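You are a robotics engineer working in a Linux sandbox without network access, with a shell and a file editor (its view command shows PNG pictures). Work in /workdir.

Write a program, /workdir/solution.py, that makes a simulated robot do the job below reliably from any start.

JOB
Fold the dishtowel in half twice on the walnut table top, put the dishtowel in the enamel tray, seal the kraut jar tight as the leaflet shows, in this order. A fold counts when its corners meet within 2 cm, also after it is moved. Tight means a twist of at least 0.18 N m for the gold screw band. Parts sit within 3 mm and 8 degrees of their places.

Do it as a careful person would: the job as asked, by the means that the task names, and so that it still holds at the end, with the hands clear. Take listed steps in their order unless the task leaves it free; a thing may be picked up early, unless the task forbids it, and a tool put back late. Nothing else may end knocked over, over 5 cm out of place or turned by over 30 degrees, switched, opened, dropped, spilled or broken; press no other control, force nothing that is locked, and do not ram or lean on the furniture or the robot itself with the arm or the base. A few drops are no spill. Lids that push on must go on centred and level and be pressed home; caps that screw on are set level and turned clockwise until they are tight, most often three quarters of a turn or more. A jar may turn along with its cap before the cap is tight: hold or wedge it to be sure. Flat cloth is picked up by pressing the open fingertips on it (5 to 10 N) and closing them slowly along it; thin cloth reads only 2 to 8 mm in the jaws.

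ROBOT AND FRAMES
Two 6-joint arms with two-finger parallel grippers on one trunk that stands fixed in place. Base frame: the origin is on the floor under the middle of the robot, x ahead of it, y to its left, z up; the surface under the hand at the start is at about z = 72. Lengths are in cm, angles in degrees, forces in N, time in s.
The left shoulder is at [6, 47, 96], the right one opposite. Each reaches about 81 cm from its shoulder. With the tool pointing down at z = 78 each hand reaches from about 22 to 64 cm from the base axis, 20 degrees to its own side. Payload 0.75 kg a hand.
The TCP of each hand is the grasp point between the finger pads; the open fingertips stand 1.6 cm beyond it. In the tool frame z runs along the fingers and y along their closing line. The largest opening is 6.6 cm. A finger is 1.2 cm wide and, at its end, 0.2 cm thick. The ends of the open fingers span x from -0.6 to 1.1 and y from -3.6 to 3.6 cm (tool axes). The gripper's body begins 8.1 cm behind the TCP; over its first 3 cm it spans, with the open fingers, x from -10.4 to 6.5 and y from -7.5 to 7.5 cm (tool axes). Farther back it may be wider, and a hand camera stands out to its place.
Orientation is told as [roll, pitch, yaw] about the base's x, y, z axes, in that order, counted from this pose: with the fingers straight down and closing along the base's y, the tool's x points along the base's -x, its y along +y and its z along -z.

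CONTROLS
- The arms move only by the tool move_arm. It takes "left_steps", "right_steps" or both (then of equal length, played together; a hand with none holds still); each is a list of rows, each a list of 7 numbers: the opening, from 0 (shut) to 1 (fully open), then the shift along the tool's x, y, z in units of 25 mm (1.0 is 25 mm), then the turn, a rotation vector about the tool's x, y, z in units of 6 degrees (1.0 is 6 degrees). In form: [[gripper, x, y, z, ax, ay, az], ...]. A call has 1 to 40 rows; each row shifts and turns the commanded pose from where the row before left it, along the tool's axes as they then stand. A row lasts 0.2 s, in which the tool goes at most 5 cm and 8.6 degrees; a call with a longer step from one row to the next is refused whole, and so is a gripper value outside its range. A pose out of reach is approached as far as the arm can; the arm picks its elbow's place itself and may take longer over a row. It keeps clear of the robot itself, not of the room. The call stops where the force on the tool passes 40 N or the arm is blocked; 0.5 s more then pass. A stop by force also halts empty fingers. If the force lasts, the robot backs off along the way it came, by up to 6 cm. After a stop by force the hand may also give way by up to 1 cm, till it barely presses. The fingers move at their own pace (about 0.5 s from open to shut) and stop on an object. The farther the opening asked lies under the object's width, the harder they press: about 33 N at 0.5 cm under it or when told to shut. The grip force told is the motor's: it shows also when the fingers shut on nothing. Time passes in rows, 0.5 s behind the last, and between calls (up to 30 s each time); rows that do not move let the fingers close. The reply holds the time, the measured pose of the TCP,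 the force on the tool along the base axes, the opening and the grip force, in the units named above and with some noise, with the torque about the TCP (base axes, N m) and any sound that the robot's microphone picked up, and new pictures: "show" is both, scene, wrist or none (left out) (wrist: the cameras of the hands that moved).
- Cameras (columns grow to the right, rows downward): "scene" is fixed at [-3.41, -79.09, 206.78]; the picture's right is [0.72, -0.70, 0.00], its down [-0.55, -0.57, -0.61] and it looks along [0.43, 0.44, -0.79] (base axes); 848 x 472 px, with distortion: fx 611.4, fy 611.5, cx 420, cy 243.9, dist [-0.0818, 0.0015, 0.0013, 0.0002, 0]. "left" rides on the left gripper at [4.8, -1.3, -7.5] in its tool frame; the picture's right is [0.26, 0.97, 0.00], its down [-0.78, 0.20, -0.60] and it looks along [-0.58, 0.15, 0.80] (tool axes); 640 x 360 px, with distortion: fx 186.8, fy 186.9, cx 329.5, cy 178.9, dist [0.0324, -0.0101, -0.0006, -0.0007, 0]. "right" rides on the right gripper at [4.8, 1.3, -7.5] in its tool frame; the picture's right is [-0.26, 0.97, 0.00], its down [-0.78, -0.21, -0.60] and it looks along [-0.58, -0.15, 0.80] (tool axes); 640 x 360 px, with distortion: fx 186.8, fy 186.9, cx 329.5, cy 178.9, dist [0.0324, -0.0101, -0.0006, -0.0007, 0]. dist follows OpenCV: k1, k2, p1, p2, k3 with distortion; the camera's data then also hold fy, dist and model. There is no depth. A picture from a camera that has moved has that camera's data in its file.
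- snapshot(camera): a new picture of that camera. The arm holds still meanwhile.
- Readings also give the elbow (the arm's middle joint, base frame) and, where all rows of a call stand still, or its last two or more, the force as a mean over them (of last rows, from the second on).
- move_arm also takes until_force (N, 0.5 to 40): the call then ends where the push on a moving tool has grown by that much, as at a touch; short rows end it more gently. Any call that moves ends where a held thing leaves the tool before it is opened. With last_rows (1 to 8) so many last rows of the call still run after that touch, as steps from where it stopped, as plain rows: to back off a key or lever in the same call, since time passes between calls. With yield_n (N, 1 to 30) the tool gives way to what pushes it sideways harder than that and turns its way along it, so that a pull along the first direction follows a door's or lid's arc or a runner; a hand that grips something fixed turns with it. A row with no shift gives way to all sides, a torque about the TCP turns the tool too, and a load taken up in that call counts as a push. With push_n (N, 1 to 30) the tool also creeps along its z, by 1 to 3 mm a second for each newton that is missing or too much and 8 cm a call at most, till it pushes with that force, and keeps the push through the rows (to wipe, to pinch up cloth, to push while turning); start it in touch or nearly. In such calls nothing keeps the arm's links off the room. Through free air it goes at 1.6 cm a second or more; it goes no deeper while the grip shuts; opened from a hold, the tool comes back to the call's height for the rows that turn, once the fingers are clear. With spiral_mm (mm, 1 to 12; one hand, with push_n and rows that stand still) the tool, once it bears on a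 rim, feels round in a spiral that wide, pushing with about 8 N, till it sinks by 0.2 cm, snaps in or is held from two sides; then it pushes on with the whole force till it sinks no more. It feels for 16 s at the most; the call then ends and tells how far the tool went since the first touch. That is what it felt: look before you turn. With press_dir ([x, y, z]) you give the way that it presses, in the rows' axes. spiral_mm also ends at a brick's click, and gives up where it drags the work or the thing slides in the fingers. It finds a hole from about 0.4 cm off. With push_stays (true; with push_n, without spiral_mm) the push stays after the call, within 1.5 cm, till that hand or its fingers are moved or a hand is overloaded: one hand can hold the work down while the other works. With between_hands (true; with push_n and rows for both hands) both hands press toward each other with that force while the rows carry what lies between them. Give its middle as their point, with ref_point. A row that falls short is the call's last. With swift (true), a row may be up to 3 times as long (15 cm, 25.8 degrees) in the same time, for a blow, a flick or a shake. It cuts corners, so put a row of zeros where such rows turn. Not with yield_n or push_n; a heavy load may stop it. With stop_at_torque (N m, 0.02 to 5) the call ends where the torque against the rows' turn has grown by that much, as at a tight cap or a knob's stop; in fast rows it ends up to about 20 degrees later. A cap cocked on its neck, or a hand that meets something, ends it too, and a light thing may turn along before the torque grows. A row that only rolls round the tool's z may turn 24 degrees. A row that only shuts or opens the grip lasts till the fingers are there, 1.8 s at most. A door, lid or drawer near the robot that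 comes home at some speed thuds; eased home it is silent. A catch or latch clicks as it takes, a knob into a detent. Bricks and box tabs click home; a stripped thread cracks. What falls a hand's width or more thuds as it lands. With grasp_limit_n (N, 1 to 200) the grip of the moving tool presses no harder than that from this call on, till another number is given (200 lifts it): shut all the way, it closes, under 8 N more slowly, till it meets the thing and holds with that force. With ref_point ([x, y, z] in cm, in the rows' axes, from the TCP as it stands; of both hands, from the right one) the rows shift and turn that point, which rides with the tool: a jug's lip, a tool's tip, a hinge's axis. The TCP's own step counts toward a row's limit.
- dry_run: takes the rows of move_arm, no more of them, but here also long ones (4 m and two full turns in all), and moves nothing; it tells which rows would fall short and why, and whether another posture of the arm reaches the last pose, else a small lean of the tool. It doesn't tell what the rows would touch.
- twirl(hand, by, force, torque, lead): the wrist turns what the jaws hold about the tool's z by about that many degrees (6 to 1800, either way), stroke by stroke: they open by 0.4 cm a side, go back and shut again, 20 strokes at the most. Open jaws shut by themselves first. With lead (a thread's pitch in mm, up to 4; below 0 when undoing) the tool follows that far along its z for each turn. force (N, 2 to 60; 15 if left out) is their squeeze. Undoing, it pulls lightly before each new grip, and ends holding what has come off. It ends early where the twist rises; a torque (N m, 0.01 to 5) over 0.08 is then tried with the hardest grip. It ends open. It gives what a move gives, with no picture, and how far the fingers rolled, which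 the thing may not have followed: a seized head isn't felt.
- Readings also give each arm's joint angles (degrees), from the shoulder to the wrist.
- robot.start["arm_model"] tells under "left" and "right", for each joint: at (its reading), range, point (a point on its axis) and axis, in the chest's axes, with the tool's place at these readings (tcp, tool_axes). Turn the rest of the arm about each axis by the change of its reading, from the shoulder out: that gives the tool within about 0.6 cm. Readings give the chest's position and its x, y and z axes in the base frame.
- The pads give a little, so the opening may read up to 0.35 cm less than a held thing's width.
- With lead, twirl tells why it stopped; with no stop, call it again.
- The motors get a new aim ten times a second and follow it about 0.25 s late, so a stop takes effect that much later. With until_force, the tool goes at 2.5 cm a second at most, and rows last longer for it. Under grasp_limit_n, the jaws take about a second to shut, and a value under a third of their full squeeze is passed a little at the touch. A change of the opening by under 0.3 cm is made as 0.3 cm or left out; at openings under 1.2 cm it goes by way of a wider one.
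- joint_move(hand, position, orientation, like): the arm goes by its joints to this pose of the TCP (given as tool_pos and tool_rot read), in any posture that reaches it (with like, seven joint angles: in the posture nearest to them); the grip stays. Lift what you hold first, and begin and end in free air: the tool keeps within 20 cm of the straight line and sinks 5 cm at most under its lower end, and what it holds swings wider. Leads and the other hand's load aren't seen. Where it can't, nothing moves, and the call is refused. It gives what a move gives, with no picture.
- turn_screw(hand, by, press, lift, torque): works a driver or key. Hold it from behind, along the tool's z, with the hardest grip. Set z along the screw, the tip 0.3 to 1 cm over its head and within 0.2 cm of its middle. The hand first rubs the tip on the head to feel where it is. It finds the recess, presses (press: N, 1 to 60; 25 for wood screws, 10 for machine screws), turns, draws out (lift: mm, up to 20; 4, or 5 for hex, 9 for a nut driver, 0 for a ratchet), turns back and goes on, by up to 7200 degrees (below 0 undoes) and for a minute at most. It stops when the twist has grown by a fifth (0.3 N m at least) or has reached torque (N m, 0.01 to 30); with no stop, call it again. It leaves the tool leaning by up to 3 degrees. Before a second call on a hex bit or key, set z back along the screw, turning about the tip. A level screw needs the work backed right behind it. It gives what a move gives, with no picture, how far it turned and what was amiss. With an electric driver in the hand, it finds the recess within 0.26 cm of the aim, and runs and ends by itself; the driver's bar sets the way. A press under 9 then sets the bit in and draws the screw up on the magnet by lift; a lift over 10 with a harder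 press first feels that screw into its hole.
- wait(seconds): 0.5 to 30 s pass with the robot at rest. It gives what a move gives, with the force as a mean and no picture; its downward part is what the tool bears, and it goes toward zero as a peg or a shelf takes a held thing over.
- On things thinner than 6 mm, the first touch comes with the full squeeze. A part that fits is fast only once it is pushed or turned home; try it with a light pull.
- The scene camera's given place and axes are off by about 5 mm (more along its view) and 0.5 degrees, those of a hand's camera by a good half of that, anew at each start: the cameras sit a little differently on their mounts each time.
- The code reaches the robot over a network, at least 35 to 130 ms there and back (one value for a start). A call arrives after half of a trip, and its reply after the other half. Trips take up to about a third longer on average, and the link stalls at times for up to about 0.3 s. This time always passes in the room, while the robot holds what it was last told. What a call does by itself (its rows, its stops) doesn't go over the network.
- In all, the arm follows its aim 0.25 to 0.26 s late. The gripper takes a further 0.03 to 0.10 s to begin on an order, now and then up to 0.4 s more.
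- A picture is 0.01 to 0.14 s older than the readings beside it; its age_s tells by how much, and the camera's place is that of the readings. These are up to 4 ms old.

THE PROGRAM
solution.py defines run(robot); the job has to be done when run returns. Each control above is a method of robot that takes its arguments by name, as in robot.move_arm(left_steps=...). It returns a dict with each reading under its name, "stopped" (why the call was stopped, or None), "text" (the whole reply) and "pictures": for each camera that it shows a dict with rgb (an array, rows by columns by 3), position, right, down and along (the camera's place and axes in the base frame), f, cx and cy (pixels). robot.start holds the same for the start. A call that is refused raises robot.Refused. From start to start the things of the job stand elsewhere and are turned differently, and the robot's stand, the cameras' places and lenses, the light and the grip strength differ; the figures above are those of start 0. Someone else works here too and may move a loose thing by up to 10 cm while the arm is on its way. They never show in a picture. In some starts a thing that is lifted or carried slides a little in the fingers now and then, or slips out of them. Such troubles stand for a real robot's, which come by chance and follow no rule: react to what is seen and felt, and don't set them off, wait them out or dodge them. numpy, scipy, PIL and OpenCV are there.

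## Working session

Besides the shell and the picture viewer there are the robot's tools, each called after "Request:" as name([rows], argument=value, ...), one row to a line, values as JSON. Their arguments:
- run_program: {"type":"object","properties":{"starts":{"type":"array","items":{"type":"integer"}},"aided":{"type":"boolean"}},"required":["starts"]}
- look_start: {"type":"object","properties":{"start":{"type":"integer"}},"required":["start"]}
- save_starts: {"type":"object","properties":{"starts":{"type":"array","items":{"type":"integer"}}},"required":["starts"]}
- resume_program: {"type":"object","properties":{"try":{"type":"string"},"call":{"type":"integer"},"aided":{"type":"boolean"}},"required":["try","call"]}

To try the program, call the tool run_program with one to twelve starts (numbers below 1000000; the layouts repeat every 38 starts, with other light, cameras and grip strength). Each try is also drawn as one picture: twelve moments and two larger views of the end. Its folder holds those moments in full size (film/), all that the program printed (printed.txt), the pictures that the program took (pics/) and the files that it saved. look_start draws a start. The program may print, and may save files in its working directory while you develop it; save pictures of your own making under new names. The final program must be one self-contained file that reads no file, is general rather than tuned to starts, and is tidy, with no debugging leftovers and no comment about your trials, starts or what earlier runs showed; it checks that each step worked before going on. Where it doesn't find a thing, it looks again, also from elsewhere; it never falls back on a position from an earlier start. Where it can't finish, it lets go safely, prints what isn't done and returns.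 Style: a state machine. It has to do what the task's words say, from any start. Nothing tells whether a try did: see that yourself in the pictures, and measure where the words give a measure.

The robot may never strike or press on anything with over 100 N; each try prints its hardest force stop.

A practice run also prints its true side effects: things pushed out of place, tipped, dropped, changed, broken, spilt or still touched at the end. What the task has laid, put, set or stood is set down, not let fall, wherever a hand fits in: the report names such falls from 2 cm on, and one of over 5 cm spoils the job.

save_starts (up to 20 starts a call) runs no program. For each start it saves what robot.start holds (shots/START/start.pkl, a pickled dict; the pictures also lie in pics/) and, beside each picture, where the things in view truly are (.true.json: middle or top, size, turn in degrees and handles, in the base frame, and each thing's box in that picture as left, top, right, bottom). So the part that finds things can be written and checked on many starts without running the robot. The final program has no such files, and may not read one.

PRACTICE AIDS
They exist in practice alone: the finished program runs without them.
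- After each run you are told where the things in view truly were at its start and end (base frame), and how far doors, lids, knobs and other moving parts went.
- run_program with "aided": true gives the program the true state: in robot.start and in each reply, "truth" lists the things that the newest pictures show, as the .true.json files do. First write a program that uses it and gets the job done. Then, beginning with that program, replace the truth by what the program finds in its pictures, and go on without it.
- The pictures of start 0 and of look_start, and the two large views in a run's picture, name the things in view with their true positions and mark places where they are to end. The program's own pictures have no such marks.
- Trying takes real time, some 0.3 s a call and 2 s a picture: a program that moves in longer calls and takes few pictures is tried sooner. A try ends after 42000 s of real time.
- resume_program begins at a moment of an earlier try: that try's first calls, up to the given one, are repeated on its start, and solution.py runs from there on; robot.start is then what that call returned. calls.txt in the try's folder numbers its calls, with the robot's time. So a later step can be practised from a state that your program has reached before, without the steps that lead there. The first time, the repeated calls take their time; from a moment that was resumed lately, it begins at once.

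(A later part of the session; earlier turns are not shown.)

```bash
cd /workdir; cat src/f_hand.py src/i_job.py
```

```text
# ---------------------------------------------------------------- handling the round things

GRIPS = {       # radius, the stretch of the body's height that the fingertips may take, and the force
    "jar": (2.55, 10.2, 11.2, 200), "weight": (0.475, 0.95, 2.0, 20), "gasket": (2.55, 0.13, 0.4, 14),
    "lid": (1.19, 1.1, 2.0, 20), "band": (2.88, 0.8, 1.5, 200), "bung": (1.1, 1.15, 1.6, 12),
    "chamber": (1.6, 2.0, 3.6, 16), "bell": (0.95, 2.2, 2.7, 10), "cap": (1.9, 0.4, 1.2, 14),
}
OVERVIEW = ((33, 18), (31, 36), (35, 53), (52, 53), (66, 47), (49, 35), (64, 28), (50, 16))
FARTHER = ((50, -4), (34, -4))


def grip_opening(name):
    return min(2 * GRIPS[name][0] + 1.4, JAWS)


def nominal_load(name, slant):
    """A body in the frame of a tool that grips it at this angle to its axis."""
    _, low, high, _ = GRIPS[name]
    axis = UP @ tool_axes(0, slant)
    height = (low + high) / 2 + ((high - low) / 2 - 0.62 * abs(axis[0])) * axis[2]
    beyond = (UP - axis * axis[2]) * 0.55 / max(abs(axis[0]), 0.5)
    return Body(name, FINGER * UP - beyond - axis * height, axis)


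def bringing(load, target, axes):
    """The tool pose, turned as little as can be from these axes, that has its load at a target."""
    axes = swing(axes @ load.axis, target.axis) @ axes
    return target.foot - axes @ load.foot, axes


class Handler:
    """Moves the hands among the things, and the round things with the left hand."""

    def __init__(self, rig, scene):
        self.rig, self.scene, self.arm = rig, scene, rig.left
        self.load = None        # the body in the left hand, in the tool's frame

    def load_of(self, arm):
        return self.load if arm is self.arm else None

    def plan_for(self, arm):
        self.scene.mind_hand(next(other for other in self.rig.arms if other is not arm).goal)

    def hopping(self, way, margins, openings, load):
        """The poses of a way, raised where they would have less room than the margins."""
        lifts, steps = np.zeros(len(way)), np.arange(len(way))
        for k in steps:
            while lifts[k] < 20:
                lack = margins[k] - min(self.scene.room(raised(way[k], lifts[k]), width, load=load) for width in openings)
                if lack <= 0:
                    break
                lifts[k] += max(lack, 0.5)
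        lifts = np.max(lifts - 2.0 * np.maximum(np.abs(steps - steps[:, None]) - 1, 0), 1)
        return [raised(step, lift) for step, lift in zip(way, lifts)]

    def travel(self, arm, pose, opening=None, look=False):
        """Take a hand to a pose, over whatever is in the way."""
        self.plan_for(arm)
        start, opening = arm.goal, arm.opening if opening is None else opening
        load = self.load_of(arm)
        count = int(max(norm(pose[0] - start[0]) / 2.7, arm.turn_to(pose) / 6.4)) + 1
        way, arm.goal = [start] + arm.path(pose, count), start
        if not all(arm.reaches(*step) for step in way[1:-1] if arm.stretch(*step) > 3):
            way[1:-1] = map(arm.true_pose, np.linspace(arm.joints_for(*start, arm.q), arm.joints_for(*pose), count + 1)[1:-1])
            log('by joints') #DEV
        margins = [min(1.5, *(norm(p[:2] - end[:2]) / 2 + norm(turn_of(axes.T @ r)) / 12 - 0.3 for end, axes in (start, pose)))
                   for p, r in way]
        way = self.hopping(way, margins, [arm.width] if load else [arm.width, opening], load)
        for position, axes in way[1:-1]:
            position -= unit(at_height(position - arm.shoulder, 0)) * max(0, 3 - arm.stretch(position, axes))
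        way = way[int(way[0][0][2] == start[0][2]):] + [pose] * int(way[-1][0][2] > pose[0][2] + 0.01)
        plans = {arm: [(*step, opening) for step in way]}
        return self.rig.move_and_look(plans, speed=20)[0] if look else self.rig.move(plans, speed=20, still=1)

    def park(self, arm):
        side = np.sign(arm.shoulder[1])
        self.travel(arm, (np.array([33, 30 * side, 95.0]), tool_axes(-45 * side, 10)), None if self.load_of(arm) else JAWS)

    def viewpoint(self, arm, spot, distance, steep, heading):
        """A pose that sees a spot, as near as can be to this angle from the vertical and this heading."""
        self.plan_for(arm)
        sight = unit((1.8, 0, FINGER) - arm.mount[0])
        options = itertools.product(range(-180, 180, 15), range(-45, 46, 15), (0, 4, 8))
        for spin, lean, more in sorted(options, key=lambda o: abs(o[0]) / 4 + abs(o[1]) + 4 * o[2]):
            axes = tool_axes(heading + spin, steep + lean - angle(sight, UP))
            pose = spot - axes @ (arm.mount[0] + sight * (distance + more)), axes
            if arm.stretch(*pose) > 4 and self.scene.room(pose, JAWS, load=self.load_of(arm)) > 1.5 and arm.reaches(*pose):
                return pose
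        raise Trouble("there is no way to look at " + str(spot.round()))

    def look_at(self, arm, *sight):
        return self.travel(arm, self.viewpoint(arm, *sight), None if self.load_of(arm) else JAWS, look=True)

    def overview(self, spots=OVERVIEW):
        return [self.look_at(self.arm, np.array([x, y, TABLE]), 27, 5, 100 if x > 45 and y > 5 else 60 * (y > 5)) for x, y in spots]

    def look_for(self, name, distance, span):
        """Search two views of the place where a body was. Returns whether it is within the span of there."""
        spot, poses = self.scene.bodies[name].middle, []
        for spin in (60, -15):
            with contextlib.suppress(Trouble):
                poses.append(self.viewpoint(self.arm, spot, distance, 22, bearing(spot - self.arm.shoulder) + spin))
        views = [self.travel(self.arm, pose, JAWS, look=True) for pose in poses]
        return bool(views) and self.scene.search(name, views, (spot - span, spot + span), SURE)

    def inspect(self, name):
        """Look at a body from close by, and search for it if it is not where it was."""
        bodies = self.scene.bodies
        for attempt in range(2):
            if last := bodies.get(name):
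                if self.look_for(name, 16, 8) or self.look_for(name, 25, 20):
                    if norm(bodies[name].middle - last.middle) > 3:
                        self.look_for(name, 16, 8)
                    return bodies[name]
                del bodies[name]
            if attempt or not self.scene.search(name, self.overview(OVERVIEW + FARTHER), WHOLE_AREA):
                raise Trouble(f"the {name} is not to be found")

    def strain(self, load, pose):
        """By how much the arm is too straight: there its friction reads as a force that stops it."""
        return max(0, (11 if load.name == "jar" else 5.5) - self.arm.stretch(*pose))

    def best_pose(self, load, target, heading, without=(), least_room=0.0):
        """A roomy and reachable tool pose that has a load at a target, near a heading; or None."""
        self.plan_for(self.arm)
        frame = turn(UP * bearing(target.axis)) @ turn(Y * target.lean)
        opening, options = grip_opening(load.name), []
        for spin in range(0, 360, 12):
            pose = bringing(load, target, frame @ tool_axes(spin) @ swing(load.axis, -UP))
            if angle(pose[1][:, 2], -UP) < 62 and abs(pose[1][2, 1]) < 0.3 and self.arm.stretch(*pose) > 2.5:
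                room = min(self.scene.room(raised(pose, lift), opening, (load.name, *without)) for lift in (0, 4))
                cost = abs(wrap(bearing(np.cross(pose[1][:, 1], UP)) - heading)) / 90 - 3 * min(room, 0.6)
                cost += self.strain(load, pose) / 4
                options += [(cost, pose)] * bool(room > least_room)
        return next((pose for _, pose in sorted(options, key=lambda option: option[0])
                     if self.arm.reaches(*pose) and self.arm.reaches(*raised(pose, 4))), None)

    def grasps(self, body, limit=180, without=("peg",), least_room=0.0):
        """Ways to pick a body up, as pairs of the load that it makes and the tool's pose; the best first."""
        found = []
        for slant in sorted({*range(-180, 181, 10), *range(-45, 46, 10)}):
            if abs(slant) <= limit and abs(abs(slant) - body.lean) <= 50:
                load = nominal_load(body.name, slant)
                if pose := self.best_pose(load, body, bearing(body.middle - self.arm.shoulder) + 30, without, least_room):
                    found.append((abs(slant) + 7 * self.strain(load, pose), load, pose))
        return [grasp[1:] for grasp in sorted(found, key=lambda grasp: grasp[0])]

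    def pick(self, load, pose):
        """Pick a body up and hold it just clear of where it was."""
        rig, arm, name = self.rig, self.arm, load.name
        body, (radius, _, _, force) = self.scene.bodies[name], GRIPS[name]
        hover = body.hull()[:, 2].max() + 1.2 - (pose[0] + FINGER * pose[1][:, 2])[2]
        view = self.travel(arm, raised(pose, hover), grip_opening(name), look=True)
        others, slack = self.scene.others(), (1, 1, 0.08) + ((1, 1, 5) if 12 < body.lean < 168 else (0.1, 0.1, 0.1))
        body = body.aligned([view], others, 0.8).fitted([view], others, slack)
        log('low look', describe(body)) #DEV
        if body.merit < (0.15 if name == "jar" else 0.35):
            raise Trouble(f"the {name} is no longer there")
        pose = bringing(load, body, pose[1])
        rig.move({arm: [raised(pose, hover - 0.6)]}, speed=6, still=1)
        rig.settle([arm], 0.15, 2)
        rig.move({arm: [pose]}, speed=5, still=1)
        rig.settle([arm], 0.08, 3)
        load = body.seen_from(arm.pose)
        log('at grasp', round(arm.error(), 2), load.foot, arm.force) #DEV
        rig.grip([arm], 0, 0, grasp_limit_n=force)
        log('gripped', arm.width) #DEV
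        if not radius < arm.width < 2 * radius + 0.3:
            self.release(name)
            raise Trouble(f"the {name} is not in the fingers")
        self.load = load.moved(-Y * load.middle[1])
        del self.scene.bodies[name]

    def holds(self):
        if self.rig.stopped:        # a stop halts the fingers too
            self.rig.grip([self.arm], 0, 0)
        return self.arm.width > GRIPS[self.load.name][0]

    def held(self):
        return self.load.carried(self.arm.pose)

    def measure_load(self, views, base=()):
        """Fit the load to the views; it may have slid in the fingers."""
        name, frame, others = self.load.name, self.arm.pose[1], self.scene.others()
        fit = self.held().fitted(views, others, (0.1, 0.1, 0.1, 0.5, 1.5, 0.5), (3, 2, 2, 1.5, 1.5), frame)
        if fit.merit < 0.75:
            guesses = [self.held().moved(0, turn(frame[:, 1] * lean)).aligned(views, others, 1.0, frame[:, [0, 2, 1]])
                       for lean in (0, -6, 6)]
            slid = max(guesses, key=lambda guess: guess.merit).fitted(views, others, (0.5, 0.1, 0.5, 1, 3, 1), frame=frame)
            fit = slid if slid.merit > fit.merit + 0.06 + 0.01 * angle(slid.axis, fit.axis) else fit
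        self.load = fit.seen_from(self.arm.pose)
        log('load', self.load.foot, self.load.axis, 'merit', round(fit.merit, 2), 'w', self.arm.width, describe(fit)) #DEV
        if not self.holds():
            raise Trouble(f"the {name} has slipped out")

    def release(self, name, gap=1.2):
        """Open the fingers and draw the hand up."""
        opening = min(max(self.arm.width, 2 * GRIPS[name][0]) + gap, JAWS)
        if self.load:
            self.scene.bodies[name], self.load = self.held(), None
        self.rig.grip([self.arm], opening, opening)
        self.rig.move({self.arm: [raised(self.arm.pose, 1.0)]}, speed=4, free=False)
        self.rig.move({self.arm: [raised(self.arm.goal, 3.5)]}, speed=8, still=1)

    def free_spots(self, body, avoid):
        """Places on the table within easy reach and away from a point, the best first."""
        spots = grid((max(self.scene.near_edge + 5, 28), 12), (58, 46), 2.0, TABLE + 0.5).reshape(-1, 3)
        gaps, reach = self.scene.gaps(spots, (body.name,)), norm((spots - self.arm.shoulder)[:, :2])
        cost = 0.05 * norm(spots - body.middle) + np.maximum(7 - gaps, 0) + 0.3 * np.maximum(np.abs(reach - 42) - 7, 0)
        cost += 0.6 * np.maximum(16 - norm(spots - avoid), 0)
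        return spots[np.argsort(cost)[:9:3]]

    def relay(self, body, avoid):
        """Put a body down at a handier place away from a point, as upright as can be had."""
        grasps, spots = self.grasps(body) or self.grasps(body, least_room=-0.5), self.free_spots(body, avoid)
        leans = (0, 90) if body.lean < 120 else (90, 100)
        for lean, (load, pose), spot, spin in itertools.product(leans, grasps, spots, (0, 180, 90, -90)):
            heading = bearing(spot - self.arm.shoulder)
            target = Body(body.name, spot, turn(np.cross(UP, toward(heading + spin)) * lean) @ UP).resting(TABLE)
            if (lean or not spin) and abs(angle(load.axis, -UP) - lean) < 51 and (down := self.best_pose(load, target, heading)):
                self.pick(load, pose)
                return self.put_down(target, down[1])
        raise Trouble(f"there is no way to move the {body.name}")

    def lift(self):
        self.measure_load(self.rig.move_and_look({self.arm: [raised(self.arm.goal, 1.8)]}, speed=5))

    def put_down(self, target, axes):
        self.lift()
        self.measure_load([self.travel(self.arm, raised(bringing(self.load, target, axes), 1.5), look=True)])
        pose = bringing(self.load, target, axes)
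        self.rig.move({self.arm: [raised(pose, 0.3)]}, speed=5, still=1)
        self.rig.settle([self.arm], 0.1, 2)
        self.rig.move({self.arm: [(*raised(pose, -0.1), None, -UP)]}, speed=3, free=False, still=1)
        self.release(target.name)

    def set_aside(self):
        """Put down what is in the left hand, or give it up if it has slipped out."""
        if not self.load:
            return
        body, jar = self.held(), self.scene.bodies.get("jar")
        if self.holds() and body.name == "jar":
            self.rig.move({self.arm: [raised(self.arm.pose, TABLE - body.bottom())]}, speed=2, free=False, still=2, may_stop=True)
        elif self.holds() and not (jar and norm((body.foot - jar.foot)[:2]) < 1):
            return self.put_down(Body(body.name, self.free_spots(body, body.foot)[0], body.axis).resting(TABLE), self.arm.goal[1])
        self.release(body.name)
        self.scene.bodies[body.name] = body.resting(TABLE)

    def jar_route(self):
        """Points along a way among the things to a place where both hands can work at the jar."""
        jar = self.scene.bodies["jar"]
        points = grid((self.scene.near_edge + 6, -8), (78, 50), 1.0, TABLE + 1.2)
        index, points = np.arange(points[..., 0].size).reshape(points.shape[:2]), points.reshape(-1, 3)
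        gaps = self.scene.gaps(points, ("jar",)) - jar.radius
        reach = norm((points - self.arm.shoulder)[:, :2])
        toll = np.interp(gaps, (0.3, 0.7, 2), (40, 6, 1)) + np.interp(reach, (58, 70, 74), (0, 2, 200))
        a, b = np.hstack([[index[:-1, 1:-1].ravel(), np.roll(index, (-i, -j), (0, 1))[:-1, 1:-1].ravel()]
                          for i, j in ((0, 1), (1, 0), (1, 1), (1, -1))])
        graph = sparse.csr_matrix(((toll[a] + toll[b]) / 2 * norm(points[a] - points[b]), (a, b)), (len(points),) * 2)
        way, previous = sparse.csgraph.dijkstra(graph, False, norm(points - jar.foot).argmin(), True)
        cost = (0.03 * way + np.maximum(reach - 49, 0) ** 2 / 4 + np.maximum(8 - gaps, 0) ** 2 / 3 + 0.3 * np.maximum(points[:, 0] - 46, 0)
                + 0.5 * np.maximum(norm((points - self.rig.right.shoulder)[:, :2]) - 72, 0))
        route = [cost.argmin()]
        while previous[route[0]] >= 0:
            route.insert(0, previous[route[0]])
        return ndimage.uniform_filter1d(np.vstack([jar.foot, points[route]]), 3, 0, mode="nearest")

    def move_jar(self):
        rig, arm, jar = self.rig, self.arm, self.inspect("jar")
        route = self.jar_route()
        for name in PARTS:
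            if name in self.scene.bodies and norm((self.scene.bodies[name].middle - route[-1])[:2]) < 11 and name != "gasket":
                self.relay(self.inspect(name), route[-1])
        route = self.jar_route()
        log('route', route[0], route[-1], len(route)) #DEV
        for load, pose in self.grasps(jar, 50):
            way = [bringing(load, Body("jar", at_height(point, jar.foot[2])), pose[1]) for point in route[::-2][::-1]]
            if all(arm.reaches(*raised(step, 4)) and self.scene.room(step, JAWS, ("jar",)) > 0.5 for step in way):
                break
        else:
            raise Trouble("there is no way to move the jar")
        self.pick(load, pose)
        down = at_height(way[-1][0], arm.goal[0][2]), arm.goal[1]
        way = [(at_height(position, down[0][2] + 0.7), down[1]) for position, _ in [arm.goal] + way]
        way = [(*step, None, 6 * UP) for step in self.hopping(way, [0.4] * len(way), [arm.width], self.load)]
        log('jar lifts', max(w[0][2] for w in way) - down[0][2]) #DEV
        rig.move({arm: way[:1]}, speed=3, free=False, still=1)
        log('jar up', arm.pose[0] - arm.goal[0]) #DEV
        rig.move({arm: way[1:]}, speed=9, free=False, still=1)
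        log('jar there', arm.pose[0] - arm.goal[0], arm.width, arm.force) #DEV
        rig.move({arm: [(*down, None, -UP)]}, speed=2, free=False, still=2)
        self.release("jar")


# ---------------------------------------------------------------- the state machine

TASKS = ["fold the dishtowel once", "fold it a second time", "lay it in the tray", "seal the jar"]
MOST_TROUBLES = 5       # for one state of the towel's work, or for one part of the jar


class Job:
    """Each state is a method that returns the next state. A state that meets trouble is followed by its remedy."""

    def __init__(self, robot):
        self.rig, self.scene = Rig(robot), Scene()
        self.handler = Handler(self.rig, self.scene)
        self.folder, self.sealer = Folder(self.handler), Sealer(self.handler)
        self.views, self.undone, self.afresh, self.troubles = [], list(TASKS), False, collections.Counter()
        self.remedies = {
            self.survey: self.survey, self.find_parts: self.find_parts,
            self.find_towel: self.look_for_towel, self.look_for_towel: self.look_for_towel,
            self.make_room: self.drop_and_make_room, self.drop_and_make_room: self.drop_and_make_room,
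            self.fold_once: self.look_for_towel, self.take_end: self.take_end_again, self.take_end_again: self.take_end_again,
            self.check_packet: self.check_packet, self.stage_packet: self.check_packet, self.lay_in_tray: self.check_packet,
            self.check_tray: self.check_tray, self.place_jar: self.place_jar, self.locate_jar: self.locate_jar,
            self.fetch: self.regain_part, self.line_up: self.regain_part, self.insert: self.regain_part,
            self.regain_part: self.regain_part, self.screw: self.leave_band, self.finish: self.redo_part,
            self.withdraw: self.withdraw,
        }

    @property
    def step(self):
        return len(self.undone), len(self.sealer.stack)

    def run(self):
        state = self.survey
        while state:
            log('STATE', state.__name__) #DEV
            try:
                state = state()
            except (Trouble, np.linalg.LinAlgError, self.rig.robot.Refused) as trouble:
                print(f"{state.__name__}: {trouble}")
                log('TROUBLE', state.__name__, trouble) #DEV
                self.troubles[self.step] += 1
                if state == self.give_up:
                    break
                state = self.remedies.get(state, self.give_up) if self.troubles[self.step] <= MOST_TROUBLES else self.give_up
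                state = on_trouble(self, state) #DEV
        print("Not done: " + "; ".join(self.undone) if self.undone else "The job is done.")

    def done(self, task):
        self.undone = [other for other in self.undone if other != TASKS[task]]

    def free_hand(self, arm):
        """Open a hand that is at the towel, and raise it."""
        self.rig.grip([arm], JAWS, JAWS)
        if arm.pose[0][2] < TABLE + 12:
            self.rig.move({arm: [eased(arm, raised(arm.pose, 8))]}, speed=8, free=False, may_stop=True)

    # Looking round

    def survey(self):
        self.views += survey(self.rig)
        features = calibrate(self.rig.arms, self.views)
        for arm in self.rig.arms:
            balance_white(arm, self.views)
            arm.goal = arm.pose
        self.scene.near_edge = find_near_edge(self.views)
        self.scene.boxes |= find_leaflet(features)
        self.scene.add_tray(self.views)
        return self.find_parts

    def find_parts(self):
        self.handler.park(self.rig.right)
        views = self.handler.overview()
        for name in SHAPES:
            if not self.scene.search(name, views):
                self.scene.search(name, views + self.views)
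            log(describe(self.scene.bodies[name]) if name in self.scene.bodies else 'MISSING ' + name) #DEV
        self.scene.add_board(views)
        if "jar" not in self.scene.bodies:
            raise Trouble("the jar is not to be seen")
        return self.find_towel

    def find_towel(self):
        self.folder.find(self.views)
        return self.make_room

    def look_for_towel(self):
        self.views = []
        for arm in self.rig.arms:
            self.free_hand(arm)
        for arm, side in zip(self.rig.arms, (1, -1)):
            self.views += [self.folder.look_down(arm, np.array([x, 12 * side, 0]), 28) for x in (36, 54)]
            self.handler.park(arm)
        return self.find_towel

    # The towel

    def make_room(self):
        """Move the nearest part away for as long as one is on the towel or the folding has no room."""
        towel, bodies = self.folder.patch, self.scene.bodies
        area = Box(above(towel.middle, 0), (LENGTH, WIDTH, 0), turn(UP * towel.heading))
        gap, name = min((area.distance(bodies[name].hull()).min(), name) for name in PARTS if name in bodies)
        if gap > (1.0 if self.troubles[self.step] < 2 else 0.05) and self.folder.plan():
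            return self.fold_once
        if gap > 7:
            raise Trouble("there is no room to fold the towel")
        log('clearing', name, round(gap, 1)) #DEV
        self.handler.park(self.rig.right)
        self.scene.boxes["towel"] = Box(area.middle - 8 * X, (LENGTH + 4, WIDTH + 20, 0), area.axes)
        try:
            self.handler.relay(self.handler.inspect(name), self.handler.jar_route()[-1])
        finally:
            del self.scene.boxes["towel"]
        return self.make_room

    def drop_and_make_room(self):
        self.handler.set_aside()
        return self.make_room

    def fold_once(self):
        self.folder.draw_near()
        self.folder.pinch()
        self.folder.lay_strip()
        self.done(0)
        return self.take_end

    def take_end(self):
        self.folder.get_under()
        self.folder.take_end()
        return self.fold_again

    def take_end_again(self):
        self.free_hand(self.rig.right)
        self.folder.get_under_again()
        self.folder.take_end()
        return self.fold_again

    def fold_again(self):
        self.folder.turn_over()
        return self.check_packet

    def check_packet(self):
        if self.rig.right.opening < JAWS or self.rig.right.pose[0][2] < TABLE + 5:
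            self.free_hand(self.rig.right)
        packet = self.folder.find_packet()
        if abs(packet.length - LENGTH / 2) < 2.5 and abs(packet.breadth - BREADTH) < 2.5:
            self.done(1)
        return self.check_tray if self.folder.in_tray() else self.stage_packet

    def stage_packet(self):
        self.folder.bring_beside_tray()
        return self.lay_in_tray

    def lay_in_tray(self):
        self.folder.scoop()
        self.folder.drag_in()
        return self.check_tray

    def check_tray(self):
        self.folder.find_packet(0.4)
        if self.folder.in_tray():
            self.done(2)
        self.handler.park(self.rig.right)
        return self.place_jar

    # The jar

    def place_jar(self):
        self.handler.set_aside()
        self.handler.move_jar()
        return self.locate_jar

    def locate_jar(self):
        self.sealer.locate()
        return self.fetch

    def fetch(self):
        self.afresh = False
        self.sealer.fetch()
        return self.line_up

    def line_up(self):
        self.sealer.line_up(self.afresh)
        return self.insert

    def insert(self):
        self.sealer.insert()
        if self.sealer.part == "band":
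            return self.screw
        self.sealer.let_go()
        return self.finish

    def regain_part(self):
        """Lift the part for a new try, or find out where it has gone."""
        if self.handler.load and self.handler.holds():
            self.sealer.back_off()
            self.afresh = True
            return self.line_up
        self.handler.set_aside()
        return self.fetch if self.sealer.part in self.scene.bodies else self.finish

    def screw(self):
        return self.finish if self.sealer.screw() else self.screw

    def leave_band(self):
        if self.handler.load:
            self.sealer.let_go()
        return self.screw

    def finish(self):
        self.sealer.finish()
        if len(self.sealer.stack) < len(SHAPES):
            return self.fetch
        self.done(3)
        return self.withdraw

    def redo_part(self):
        """Go on screwing a band that is on the jar; take any other part anew."""
        return self.screw if self.sealer.part == "band" and "band" in self.scene.bodies else self.fetch

    # The end

    def withdraw(self):
        for arm in self.rig.arms:
            self.handler.park(arm)

    def give_up(self):
        with contextlib.suppress(Trouble):
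            self.handler.set_aside()
        for arm in self.rig.arms:
            self.free_hand(arm)


def run(robot):
    Job(robot).run()
```

```bash
cd /workdir; cat src/c_rig.py src/g_seal.py
```

```text
# ---------------------------------------------------------------- moving

class Rig:
    """The robot, moved in true poses."""

    def __init__(self, robot):
        self.robot = robot
        self.left, self.right = self.arms = [Arm(name, robot.start) for name in ("left", "right")]
        self.stopped, self.snaps = None, 0

    def call(self, control, **arguments):
        reply = getattr(self.robot, control)(**arguments)
        self.snaps += any(sound in str(reply.get("heard")) for sound in ("snap", "click"))
        if "left_tool_pos" in reply:
            for arm in self.arms:
                arm.read(reply)
        return reply

    def look(self, arm):
        return View(self.call("snapshot", camera=arm.name)["pictures"][arm.name], arm)

    def move(self, plans, speed=14.0, free=True, still=0, may_stop=False, **options):
        """Lead each arm in plans through its list of poses, all in step. Returns the reply.

        A pose may carry two more items: the opening to arrive with, and the force to push with.
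        With free set the hands are taken to touch nothing, so that their lag tells of friction.
        """
        tracks = {arm: ([], [], []) for arm in plans}
        for stage in zip(*plans.values()):
            stage = [(way[:2], arm.opening if len(way) < 3 or way[2] is None else way[2], way[3] if len(way) > 3 else 0 * UP)
                     for arm, way in zip(plans, stage)]
            count = int(np.ceil(max(max(norm(pose[0] - arm.goal[0]) / (0.2 * speed), norm(push - arm.push) / 4,
                                        arm.turn_to(pose) / min(6.5, 0.5 * speed + 1), 1)
                                    for arm, (pose, _, push) in zip(plans, stage))))
            for arm, (pose, opening, push) in zip(plans, stage):
                poses, openings, pushes = tracks[arm]
                poses.extend(arm.path(pose, count))
                openings.extend(np.linspace(arm.opening, opening, count + 1)[1:])
                pushes.extend(np.linspace(arm.push, push, count + 1)[1:])
                arm.opening, arm.push = opening, push
        before = {arm: arm.q for arm in plans}
        rows = {arm: arm.rows(*track) for arm, track in tracks.items()}
        total = max(map(len, rows.values())) + still
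        for arm, listed in rows.items():
            listed.extend([[listed[-1][0]] + [0] * 6] * (total - len(listed)))
            if free and still:
                listed.append(arm.resting_row())
        total += bool(free and still)
        show = options.pop("show", None)
        for part in np.array_split(np.arange(total), -(-total // 40)):
            if show and part[-1] == total - 1:
                options["show"] = show
            reply = self.play({arm: [listed[i] for i in part] for arm, listed in rows.items()}, **options)
            if self.stopped:
                break
        if free and not self.stopped:
            for arm in plans:
                arm.learn_friction(before[arm])
        if self.stopped and not may_stop:
            raise Trouble("a move was cut short: " + self.stopped)
        return reply

    def move_and_look(self, plans, **options):
        pictures = self.move(plans, still=1, show="wrist", **options)["pictures"]
        return [View(pictures[arm.name], arm) for arm in plans]

    def play(self, rows, **options):
        """Play ready-made rows for some arms."""
        reply = self.call("move_arm", **{arm.name + "_steps": listed for arm, listed in rows.items()}, **options)
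        self.stopped = reply["stopped"] or next((key for key in reply if "out of reach" in key), None)
        if self.stopped:
            for arm in rows:
                arm.forget_command()
        return reply

    def grip(self, arms, *openings, **options):
        """Take the fingers through these openings while the hands stay as they are."""
        for arm in arms:
            arm.opening = openings[-1]
        return self.play({arm: [[float(opening / JAWS)] + [0] * 6 for opening in openings] for arm in arms}, **options)

    def roll(self, arm, degrees, pace=20, **options):
        return self.play({arm: arm.rolling_rows(degrees, pace)}, **options)

    def settle(self, arms, within=0.05, tries=6):
        """Correct the hands until they are at their goals. Returns the largest error left."""
        for attempt in range(tries + 1):
            errors = [arm.error() for arm in arms]
            off = [arm for arm, error in zip(arms, errors) if error > within]
            if not off or attempt == tries:
                return max(errors)
            self.move({arm: [arm.goal] for arm in off}, still=1)


CALIBRATION_POSES = [       # of the left hand: x, y, z, heading, tilt, roll
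    (33, 16, 98, -25, 15, 0), (38, 15, 91, -40, 15, 10), (46, 16, 89, -50, 5, -10), (48, 20, 90, -10, 5, -14),
    (42, 22, 95, 0, 25, 0), (32, 24, 91, 15, 10, 14), (29, 34, 97, 5, 28, 0), (32, 42, 90, -15, 5, -14),
    (38, 48, 96, -30, 25, 8), (48, 46, 90, -65, 8, 14), (52, 38, 92, -40, 15, -8), (46, 36, 102, -5, 25, 0),
    (44, 32, 90, 35, 5, 0), (38, 28, 100, -20, 5, 0),
]


def survey(rig):
    """Take both hand cameras round the table and return their views."""
    views = []
    for x, y, z, heading, tilt, roll in CALIBRATION_POSES:
        views += rig.move_and_look({arm: [(np.array([x, side * y, z]), tool_axes(side * heading, tilt, side * roll), JAWS)]
                                    for arm, side in ((rig.left, 1), (rig.right, -1))})
    return views


# ---------------------------------------------------------------- sealing the jar

SEATS = {       # what a part goes on, the height over that one's foot where it enters, how far it is led in, where it ends
    "weight": ("jar", 11.5, 2.3, 9.2), "gasket": ("jar", 11.5, 0, 11.2), "lid": ("jar", 11.5, 0, 11.15),
    "band": ("lid", 0.9, 1.2, -0.75), "bung": ("lid", 2.0, 0.6, 1.0), "chamber": ("bung", 1.9, 1.5, 0.35),
    "bell": ("chamber", 5.1, 2.1, 2.3), "cap": ("chamber", 5.1, 0.6, 4.3),
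}
SHOWN = {"gasket": 0.6, "lid": 0.42, "band": 0.5, "bung": 0.45}     # merit from which a part counts as seen on the jar
TIGHT = 0.24        # N m, with a margin over what the leaflet asks for


class Sealer:
    """Fits the parts to the jar with the left hand, while the right hand's camera watches from the side."""

    def __init__(self, handler):
        self.handler, self.rig, self.scene, self.arm = handler, handler.rig, handler.scene, handler.arm
        self.stack = ["jar"]                # the jar and what is fitted to it
        self.side_shift = np.zeros(3)       # by how much the two arms disagree at the jar
        self.axes = None                    # of the tool that holds the part over the jar
        self.turned, self.idle_twist, self.snug = 0, None, False

    @property
    def part(self):
        return PARTS[len(self.stack) - 1]

    def landmarks(self):
        return [self.scene.bodies[name] for name in self.stack if name not in ("weight", "bell")]

    def occluders(self):
        return self.scene.others() + ([self.handler.held()] if self.handler.load else [])

    def shift_stack(self, shift):
        for name in {*self.stack, *PARTS[len(self.stack) - 1:][:1]} & set(self.scene.bodies):
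            if name in self.stack or self.scene.bodies[name].foot[2] > TABLE + 8:
                self.scene.bodies[name] = self.scene.bodies[name].moved(shift)

    def target(self, height):
        return Body(self.part, self.scene.bodies[SEATS[self.part][0]].at(height))

    def height(self):
        return self.handler.held().foot[2] - self.target(0).foot[2]

    def holding(self, height):
        return bringing(self.handler.load, self.target(height), self.arm.goal[1])

    def upright(self, point, spin):
        """The pose of a vertical tool with its fingertips at a point."""
        return point + UP * FINGER, tool_axes(bearing(point - self.arm.shoulder) + spin)

    def take_post(self, distance):
        right, spot = self.rig.right, self.scene.bodies["jar"].at(13)
        pose = self.handler.viewpoint(right, spot, distance, 76, bearing(spot - right.shoulder) + 25)
        if norm(pose[0] - right.goal[0]) > 2:
            self.handler.travel(right, pose, JAWS)

    def look_down(self):
        """Two views from opposite sides, in which the camera's own errors cancel."""
        jar, load = self.scene.bodies["jar"], self.handler.load
        top = max(body.at(body.height)[2] for body in self.scene.others() if norm((body.foot - jar.foot)[:2]) < 3)
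        pose = self.upright(at_height(jar.foot, top + 3.4 + (load.foot[2] - FINGER if load else 0)), 60)
        views = [self.handler.travel(self.arm, pose, None if load else JAWS, look=True)]
        self.rig.roll(self.arm, 180)
        views.append(self.rig.look(self.arm))
        self.rig.roll(self.arm, -180)
        for view in views * bool(load):
            view.mask(load.carried(view.tool).hull())
        return views

    def locate(self):
        """Find out exactly where the jar and what is on it stand. Returns the views."""
        for _ in range(3):
            before, views = self.scene.bodies["jar"], self.look_down()
            for span in (3.2, 0.6, 0.15):
                self.shift_stack(best_shift(self.landmarks(), views, self.scene.others(), span)[0])
            jar = self.scene.bodies["jar"]
            merit = jar.merits(views, self.scene.others())[0]
            log('locate', jar.foot - before.foot, round(merit, 2), describe(jar)) #DEV
            if merit < 0.35:
                try:
                    before = self.handler.inspect("jar")
                finally:
                    found, self.scene.bodies["jar"] = self.scene.bodies.get("jar", jar), jar
                    self.shift_stack(at_height(found.foot - jar.foot, 0))
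            elif norm(jar.foot - before.foot) < 1.0:
                for body in self.landmarks()[-2:]:
                    lean = 3 if body.name == "chamber" else 0.1
                    self.scene.bodies[body.name] = body.fitted(views, self.scene.others(), (0.2, 0.2, 0.03, lean, lean, 0.1), (2, 2, 1.5))
                return views
        raise Trouble("the jar does not keep its place")

    def side_view(self):
        """The right hand's view, made to agree with the left hand on where the jar is."""
        self.take_post(25)
        side = self.rig.look(self.rig.right)
        side.eye = side.eye + self.side_shift
        side.mask_finger(self.arm.pose, self.arm.width, np.sign((side.eye - self.arm.pose[0]) @ self.arm.pose[1][:, 1]))
        for span in (0.6, 0.12):
            shift, merit = best_shift(self.landmarks(), [side], self.occluders(), span, side.axes)
            side.eye, self.side_shift = side.eye - shift, self.side_shift - shift
        log('side', self.side_shift, round(merit, 2)) #DEV
        return side

    def fetch(self):
        handler, name = self.handler, self.part
        self.take_post(36)
        for _ in range(3):
            body = self.scene.bodies.get(name)
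            on_jar = body and body.foot[2] > TABLE + 8
            body = body if on_jar else handler.inspect(name)
            log('inspected', describe(body)) #DEV
            limit = {"weight": 0, "band": 0, "gasket": 40, "chamber": 60}.get(name, 60 if body.lean > 30 else 20)
            heading = bearing(self.target(0).foot - self.arm.shoulder) + (155 if name == "band" else 40)
            for load, pose in handler.grasps(body, limit, self.stack if on_jar else ("peg",) * (name == "gasket")):
                if over := handler.best_pose(load, self.target(SEATS[name][1]), heading, self.stack):
                    self.axes = over[1]
                    handler.pick(load, pose)
                    handler.lift()
                    return self.bring()
            handler.relay(body, self.scene.bodies["jar"].foot)
        raise Trouble(f"the {name} cannot be taken as it lies")

    def bring(self):
        self.handler.travel(self.arm, bringing(self.handler.load, self.target(SEATS[self.part][1] + 1.6), self.axes))

    def back_off(self):
        lift = np.clip(SEATS[self.part][1] + 1.6 - self.height(), 0.5, 4)
        self.rig.move({self.arm: [raised(self.arm.pose, lift)]}, speed=4, free=False)

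    def line_up(self, afresh):
        """Hold the part just over its place, having made sure that the jar is still there."""
        rig, arm, handler, entry = self.rig, self.arm, self.handler, SEATS[self.part][1]
        for _ in range(2):
            if afresh:
                self.locate()
                self.bring()
            self.take_post(25)
            above = rig.move_and_look({arm: [self.holding(entry + 0.8)]}, speed=4)[0]
            shift, merit = best_shift(self.landmarks(), [above], self.occluders(), 1.2)
            before, side = self.side_shift, self.side_view()
            log('still there', shift, round(merit, 2), self.side_shift - before) #DEV
            keep(self, [above, side], self.scene.bodies[SEATS[self.part][0]]) #DEV
            if afresh or (norm(shift) < 0.45 and merit > 0.15 and norm(self.side_shift - before) < 0.3):
                break
            afresh = True
        handler.measure_load([above, side])
        rig.move({arm: [self.holding(entry + 0.25)]}, speed=3, still=1)
        rig.settle([arm], 0.05, 4)

    def insert(self):
        """Lower the part onto its place and stir it about until it sinks in."""
        rig, arm, handler = self.rig, self.arm, self.handler
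        _, entry, depth, _ = SEATS[self.part]
        st = lambda tag: log(tag, handler.held().foot - self.target(entry).foot, arm.force, true_offset(self.part)) #DEV
        st('over') #DEV
        pose = self.holding(entry - min(depth, 0.25))
        rig.move({arm: [pose, (*pose, None, -UP * 1.5 * bool(depth))]}, speed=2, free=False, still=2)
        st('down') #DEV
        if not depth:
            return
        for k, radius in enumerate(np.linspace(0.25, 0.7, 7)):
            if self.height() < entry - 0.2:
                pose = at_height(arm.pose[0], self.holding(entry - depth)[0][2]), arm.goal[1]
                rig.move({arm: [pose, (*pose, None, -UP * (1.5 if self.part in ("weight", "bell") else 3))]}, speed=2, free=False, still=2)
                st('sunk') #DEV
                if self.height() < entry - depth / 2:
                    return
            foot = handler.held().foot
            rig.play({arm: arm.stirring_rows(foot, 0.7 * at_height(self.target(0).foot - foot, 0), radius, 137 * k)})
            st(f'stir {radius:.2f}') #DEV
        raise Trouble(f"the {self.part} does not go in")

    def let_go(self):
        """Release the part, which is then taken to lie in its place."""
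        off = at_height(self.handler.held().foot - self.target(0).foot, 0)
        self.rig.move({self.arm: [(self.arm.pose[0], self.arm.goal[1])]}, speed=2, free=False, still=1)
        self.handler.release(self.part, 0.6 if self.part == "weight" else 1.2)
        if self.part == "band":
            self.shift_stack(off)
        self.scene.bodies[self.part] = self.target(SEATS[self.part][3])
        log('let go', true_offset(self.part)) #DEV

    def twist(self, degrees, pace, push):
        """Turn the band while pressing the jar to the table. Returns the twist beyond that of running free."""
        rig, arm = self.rig, self.arm
        rig.move({arm: [(arm.pose[0] - 0.2 * UP, arm.goal[1], None, -UP * push)]}, speed=2, free=False, still=1, may_stop=True)
        before, height = arm.q[5], arm.pose[0][2]
        rig.roll(arm, degrees, pace, stop_at_torque=TIGHT + 0.1)
        self.turned += abs(arm.q[5] - before)
        if self.idle_twist is None:
            self.idle_twist = np.clip(arm.torque[2], 0.05, 0.15)
        log('twist', round(degrees), push, round(arm.q[5]), round(arm.pose[0][2] - height, 2), round(self.height(), 2), arm.torque[2], arm.force[2], TAP.T['gold screw band']['yaw'], TAP.T['kraut jar']['yaw'], true_offset('band')) #DEV
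        if arm.pose[0][2] - FINGER < self.scene.bodies["jar"].at(9.85)[2] or arm.width < 5:
            raise Trouble("the fingers have slid off the band")
        return TIGHT if rig.stopped and "torque" in rig.stopped else arm.torque[2] - self.idle_twist

    def screw(self):
        """One stroke of screwing the band on, or of tightening it once it is snug. Returns whether it is tight."""
        rig, arm, handler = self.rig, self.arm, self.handler
        if not handler.load:
            self.scene.bodies["band"] = band = self.scene.bodies["band"].moved(UP * max(0.6 - self.turned / 850, 0))
            rig.roll(arm, min(arm.q[5] - 155, -1))
            handler.pick(nominal_load("band", 0), self.upright(band.at(GRIPS["band"][1]), 155))
            self.shift_stack(at_height(handler.held().foot - self.target(0).foot, 0))
        tight = self.snug and any(self.twist(15, 4, push) >= TIGHT for push in (11, 15, 18))
        self.snug = False
        while arm.q[5] > -140 and not (tight or self.snug):
            self.snug = self.twist(min(arm.q[5] + 160, 60 if self.turned > 300 else 110), 15, 6) > 0.09 or self.turned > 620
        self.let_go()
        if self.turned > 1500:
            raise Trouble("the band does not get tight")
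        return tight and self.turned > 240

    def centre(self):
        """Squeeze the part together with the neck, which is just as wide, so that it drops into place."""
        rig, arm, jar = self.rig, self.arm, self.scene.bodies["jar"]
        rig.move({arm: [(*self.upright(jar.at(14.5), 60), JAWS)]}, still=1)
        for spin in (60, 0, -60):
            rig.move({arm: [self.upright(jar.at(10.4), spin)]}, speed=10, still=1)
            rig.grip([arm], 0, 0, grasp_limit_n=14)
            rig.grip([arm], JAWS)
        rig.move({arm: [raised(arm.goal, 4)]}, speed=10)
        log('centred', true_offset(self.part)) #DEV

    def press_home(self, body, push):
        """Push a part in with the fingertips on its top, or on the tube inside the chamber."""
        rig, arm = self.rig, self.arm
        height, opening = (4.5, 0.0) if body.name == "chamber" else (body.height, 1.1)
        pose = self.upright(body.at(height), 60)
        home = at_height(pose[0], self.target(SEATS[body.name][3]).at(height + FINGER - 0.3)[2]), pose[1]
        rig.move({arm: [(*raised(pose, 3), opening), raised(pose, 1.2)]}, speed=8, still=1)
        rig.settle([arm], 0.08, 3)
        rig.move({arm: [pose, (*home, None, -UP * push)]}, speed=3, free=False, still=3, may_stop=True)
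        log('push', push, arm.pose[0] - home[0], arm.force, true_offset(self.part)) #DEV
        rig.move({arm: [(arm.pose[0], pose[1]), raised(pose, 3)]}, speed=6, free=False, may_stop=True)

    def examine(self):
        """The part as it is seen to lie on the jar, and how far that is from its place."""
        views, others = self.locate(), []
        if self.part != "weight":
            views, others = views + [self.side_view()], self.scene.others()
        keep(self, views[-2:], self.scene.bodies[SEATS[self.part][0]]) #DEV
        place = self.target(SEATS[self.part][3])
        body = place.aligned(views[:2], others, 1.0).aligned(views, others, 0.6, np.eye(3)[:, [2, 0, 1]])
        body = body.fitted(views, others, (0.2, 0.2, 0.2, 3, 3, 3))
        log('examined', body.middle - place.middle, describe(body), true_offset(self.part)) #DEV
        return body, body.middle - place.middle

    def finish(self):
        """Check that the part is in its place, and help it there if it is not."""
        name, bodies, snaps = self.part, self.scene.bodies, self.rig.snaps
        least = SHOWN.get(name, 0.3) * (1 if name in bodies else 0.75)
        bodies.setdefault(name, self.target(SEATS[name][3]))
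        for attempt, push in enumerate((22, 28, 30, None)):
            body, off = self.examine()
            if body.merit < least:
                del bodies[name]
                raise Trouble(f"the {name} is not on the jar")
            placed = norm(off[:2]) < (0.4 if name == "bell" else 0.25) and abs(off[2]) < 0.35 and body.lean < 7
            pressed = {"bung": attempt > 0, "cap": self.rig.snaps > snaps or attempt > 2}.get(name, True)
            if name == "weight" or (placed and pressed):
                if name != "weight":
                    bodies[name] = body if name == "chamber" else Body(name, body.foot - UP * off[2])
                return self.stack.append(name)
            bodies[name] = body
            if push and name in ("gasket", "lid"):
                self.centre()
            elif push and name in ("bung", "chamber", "cap") and norm(off[:2]) < 0.6 and body.lean < 25:
                self.press_home(body, push)
            else:
                break
        raise Trouble(f"the {name} does not sit right")
```

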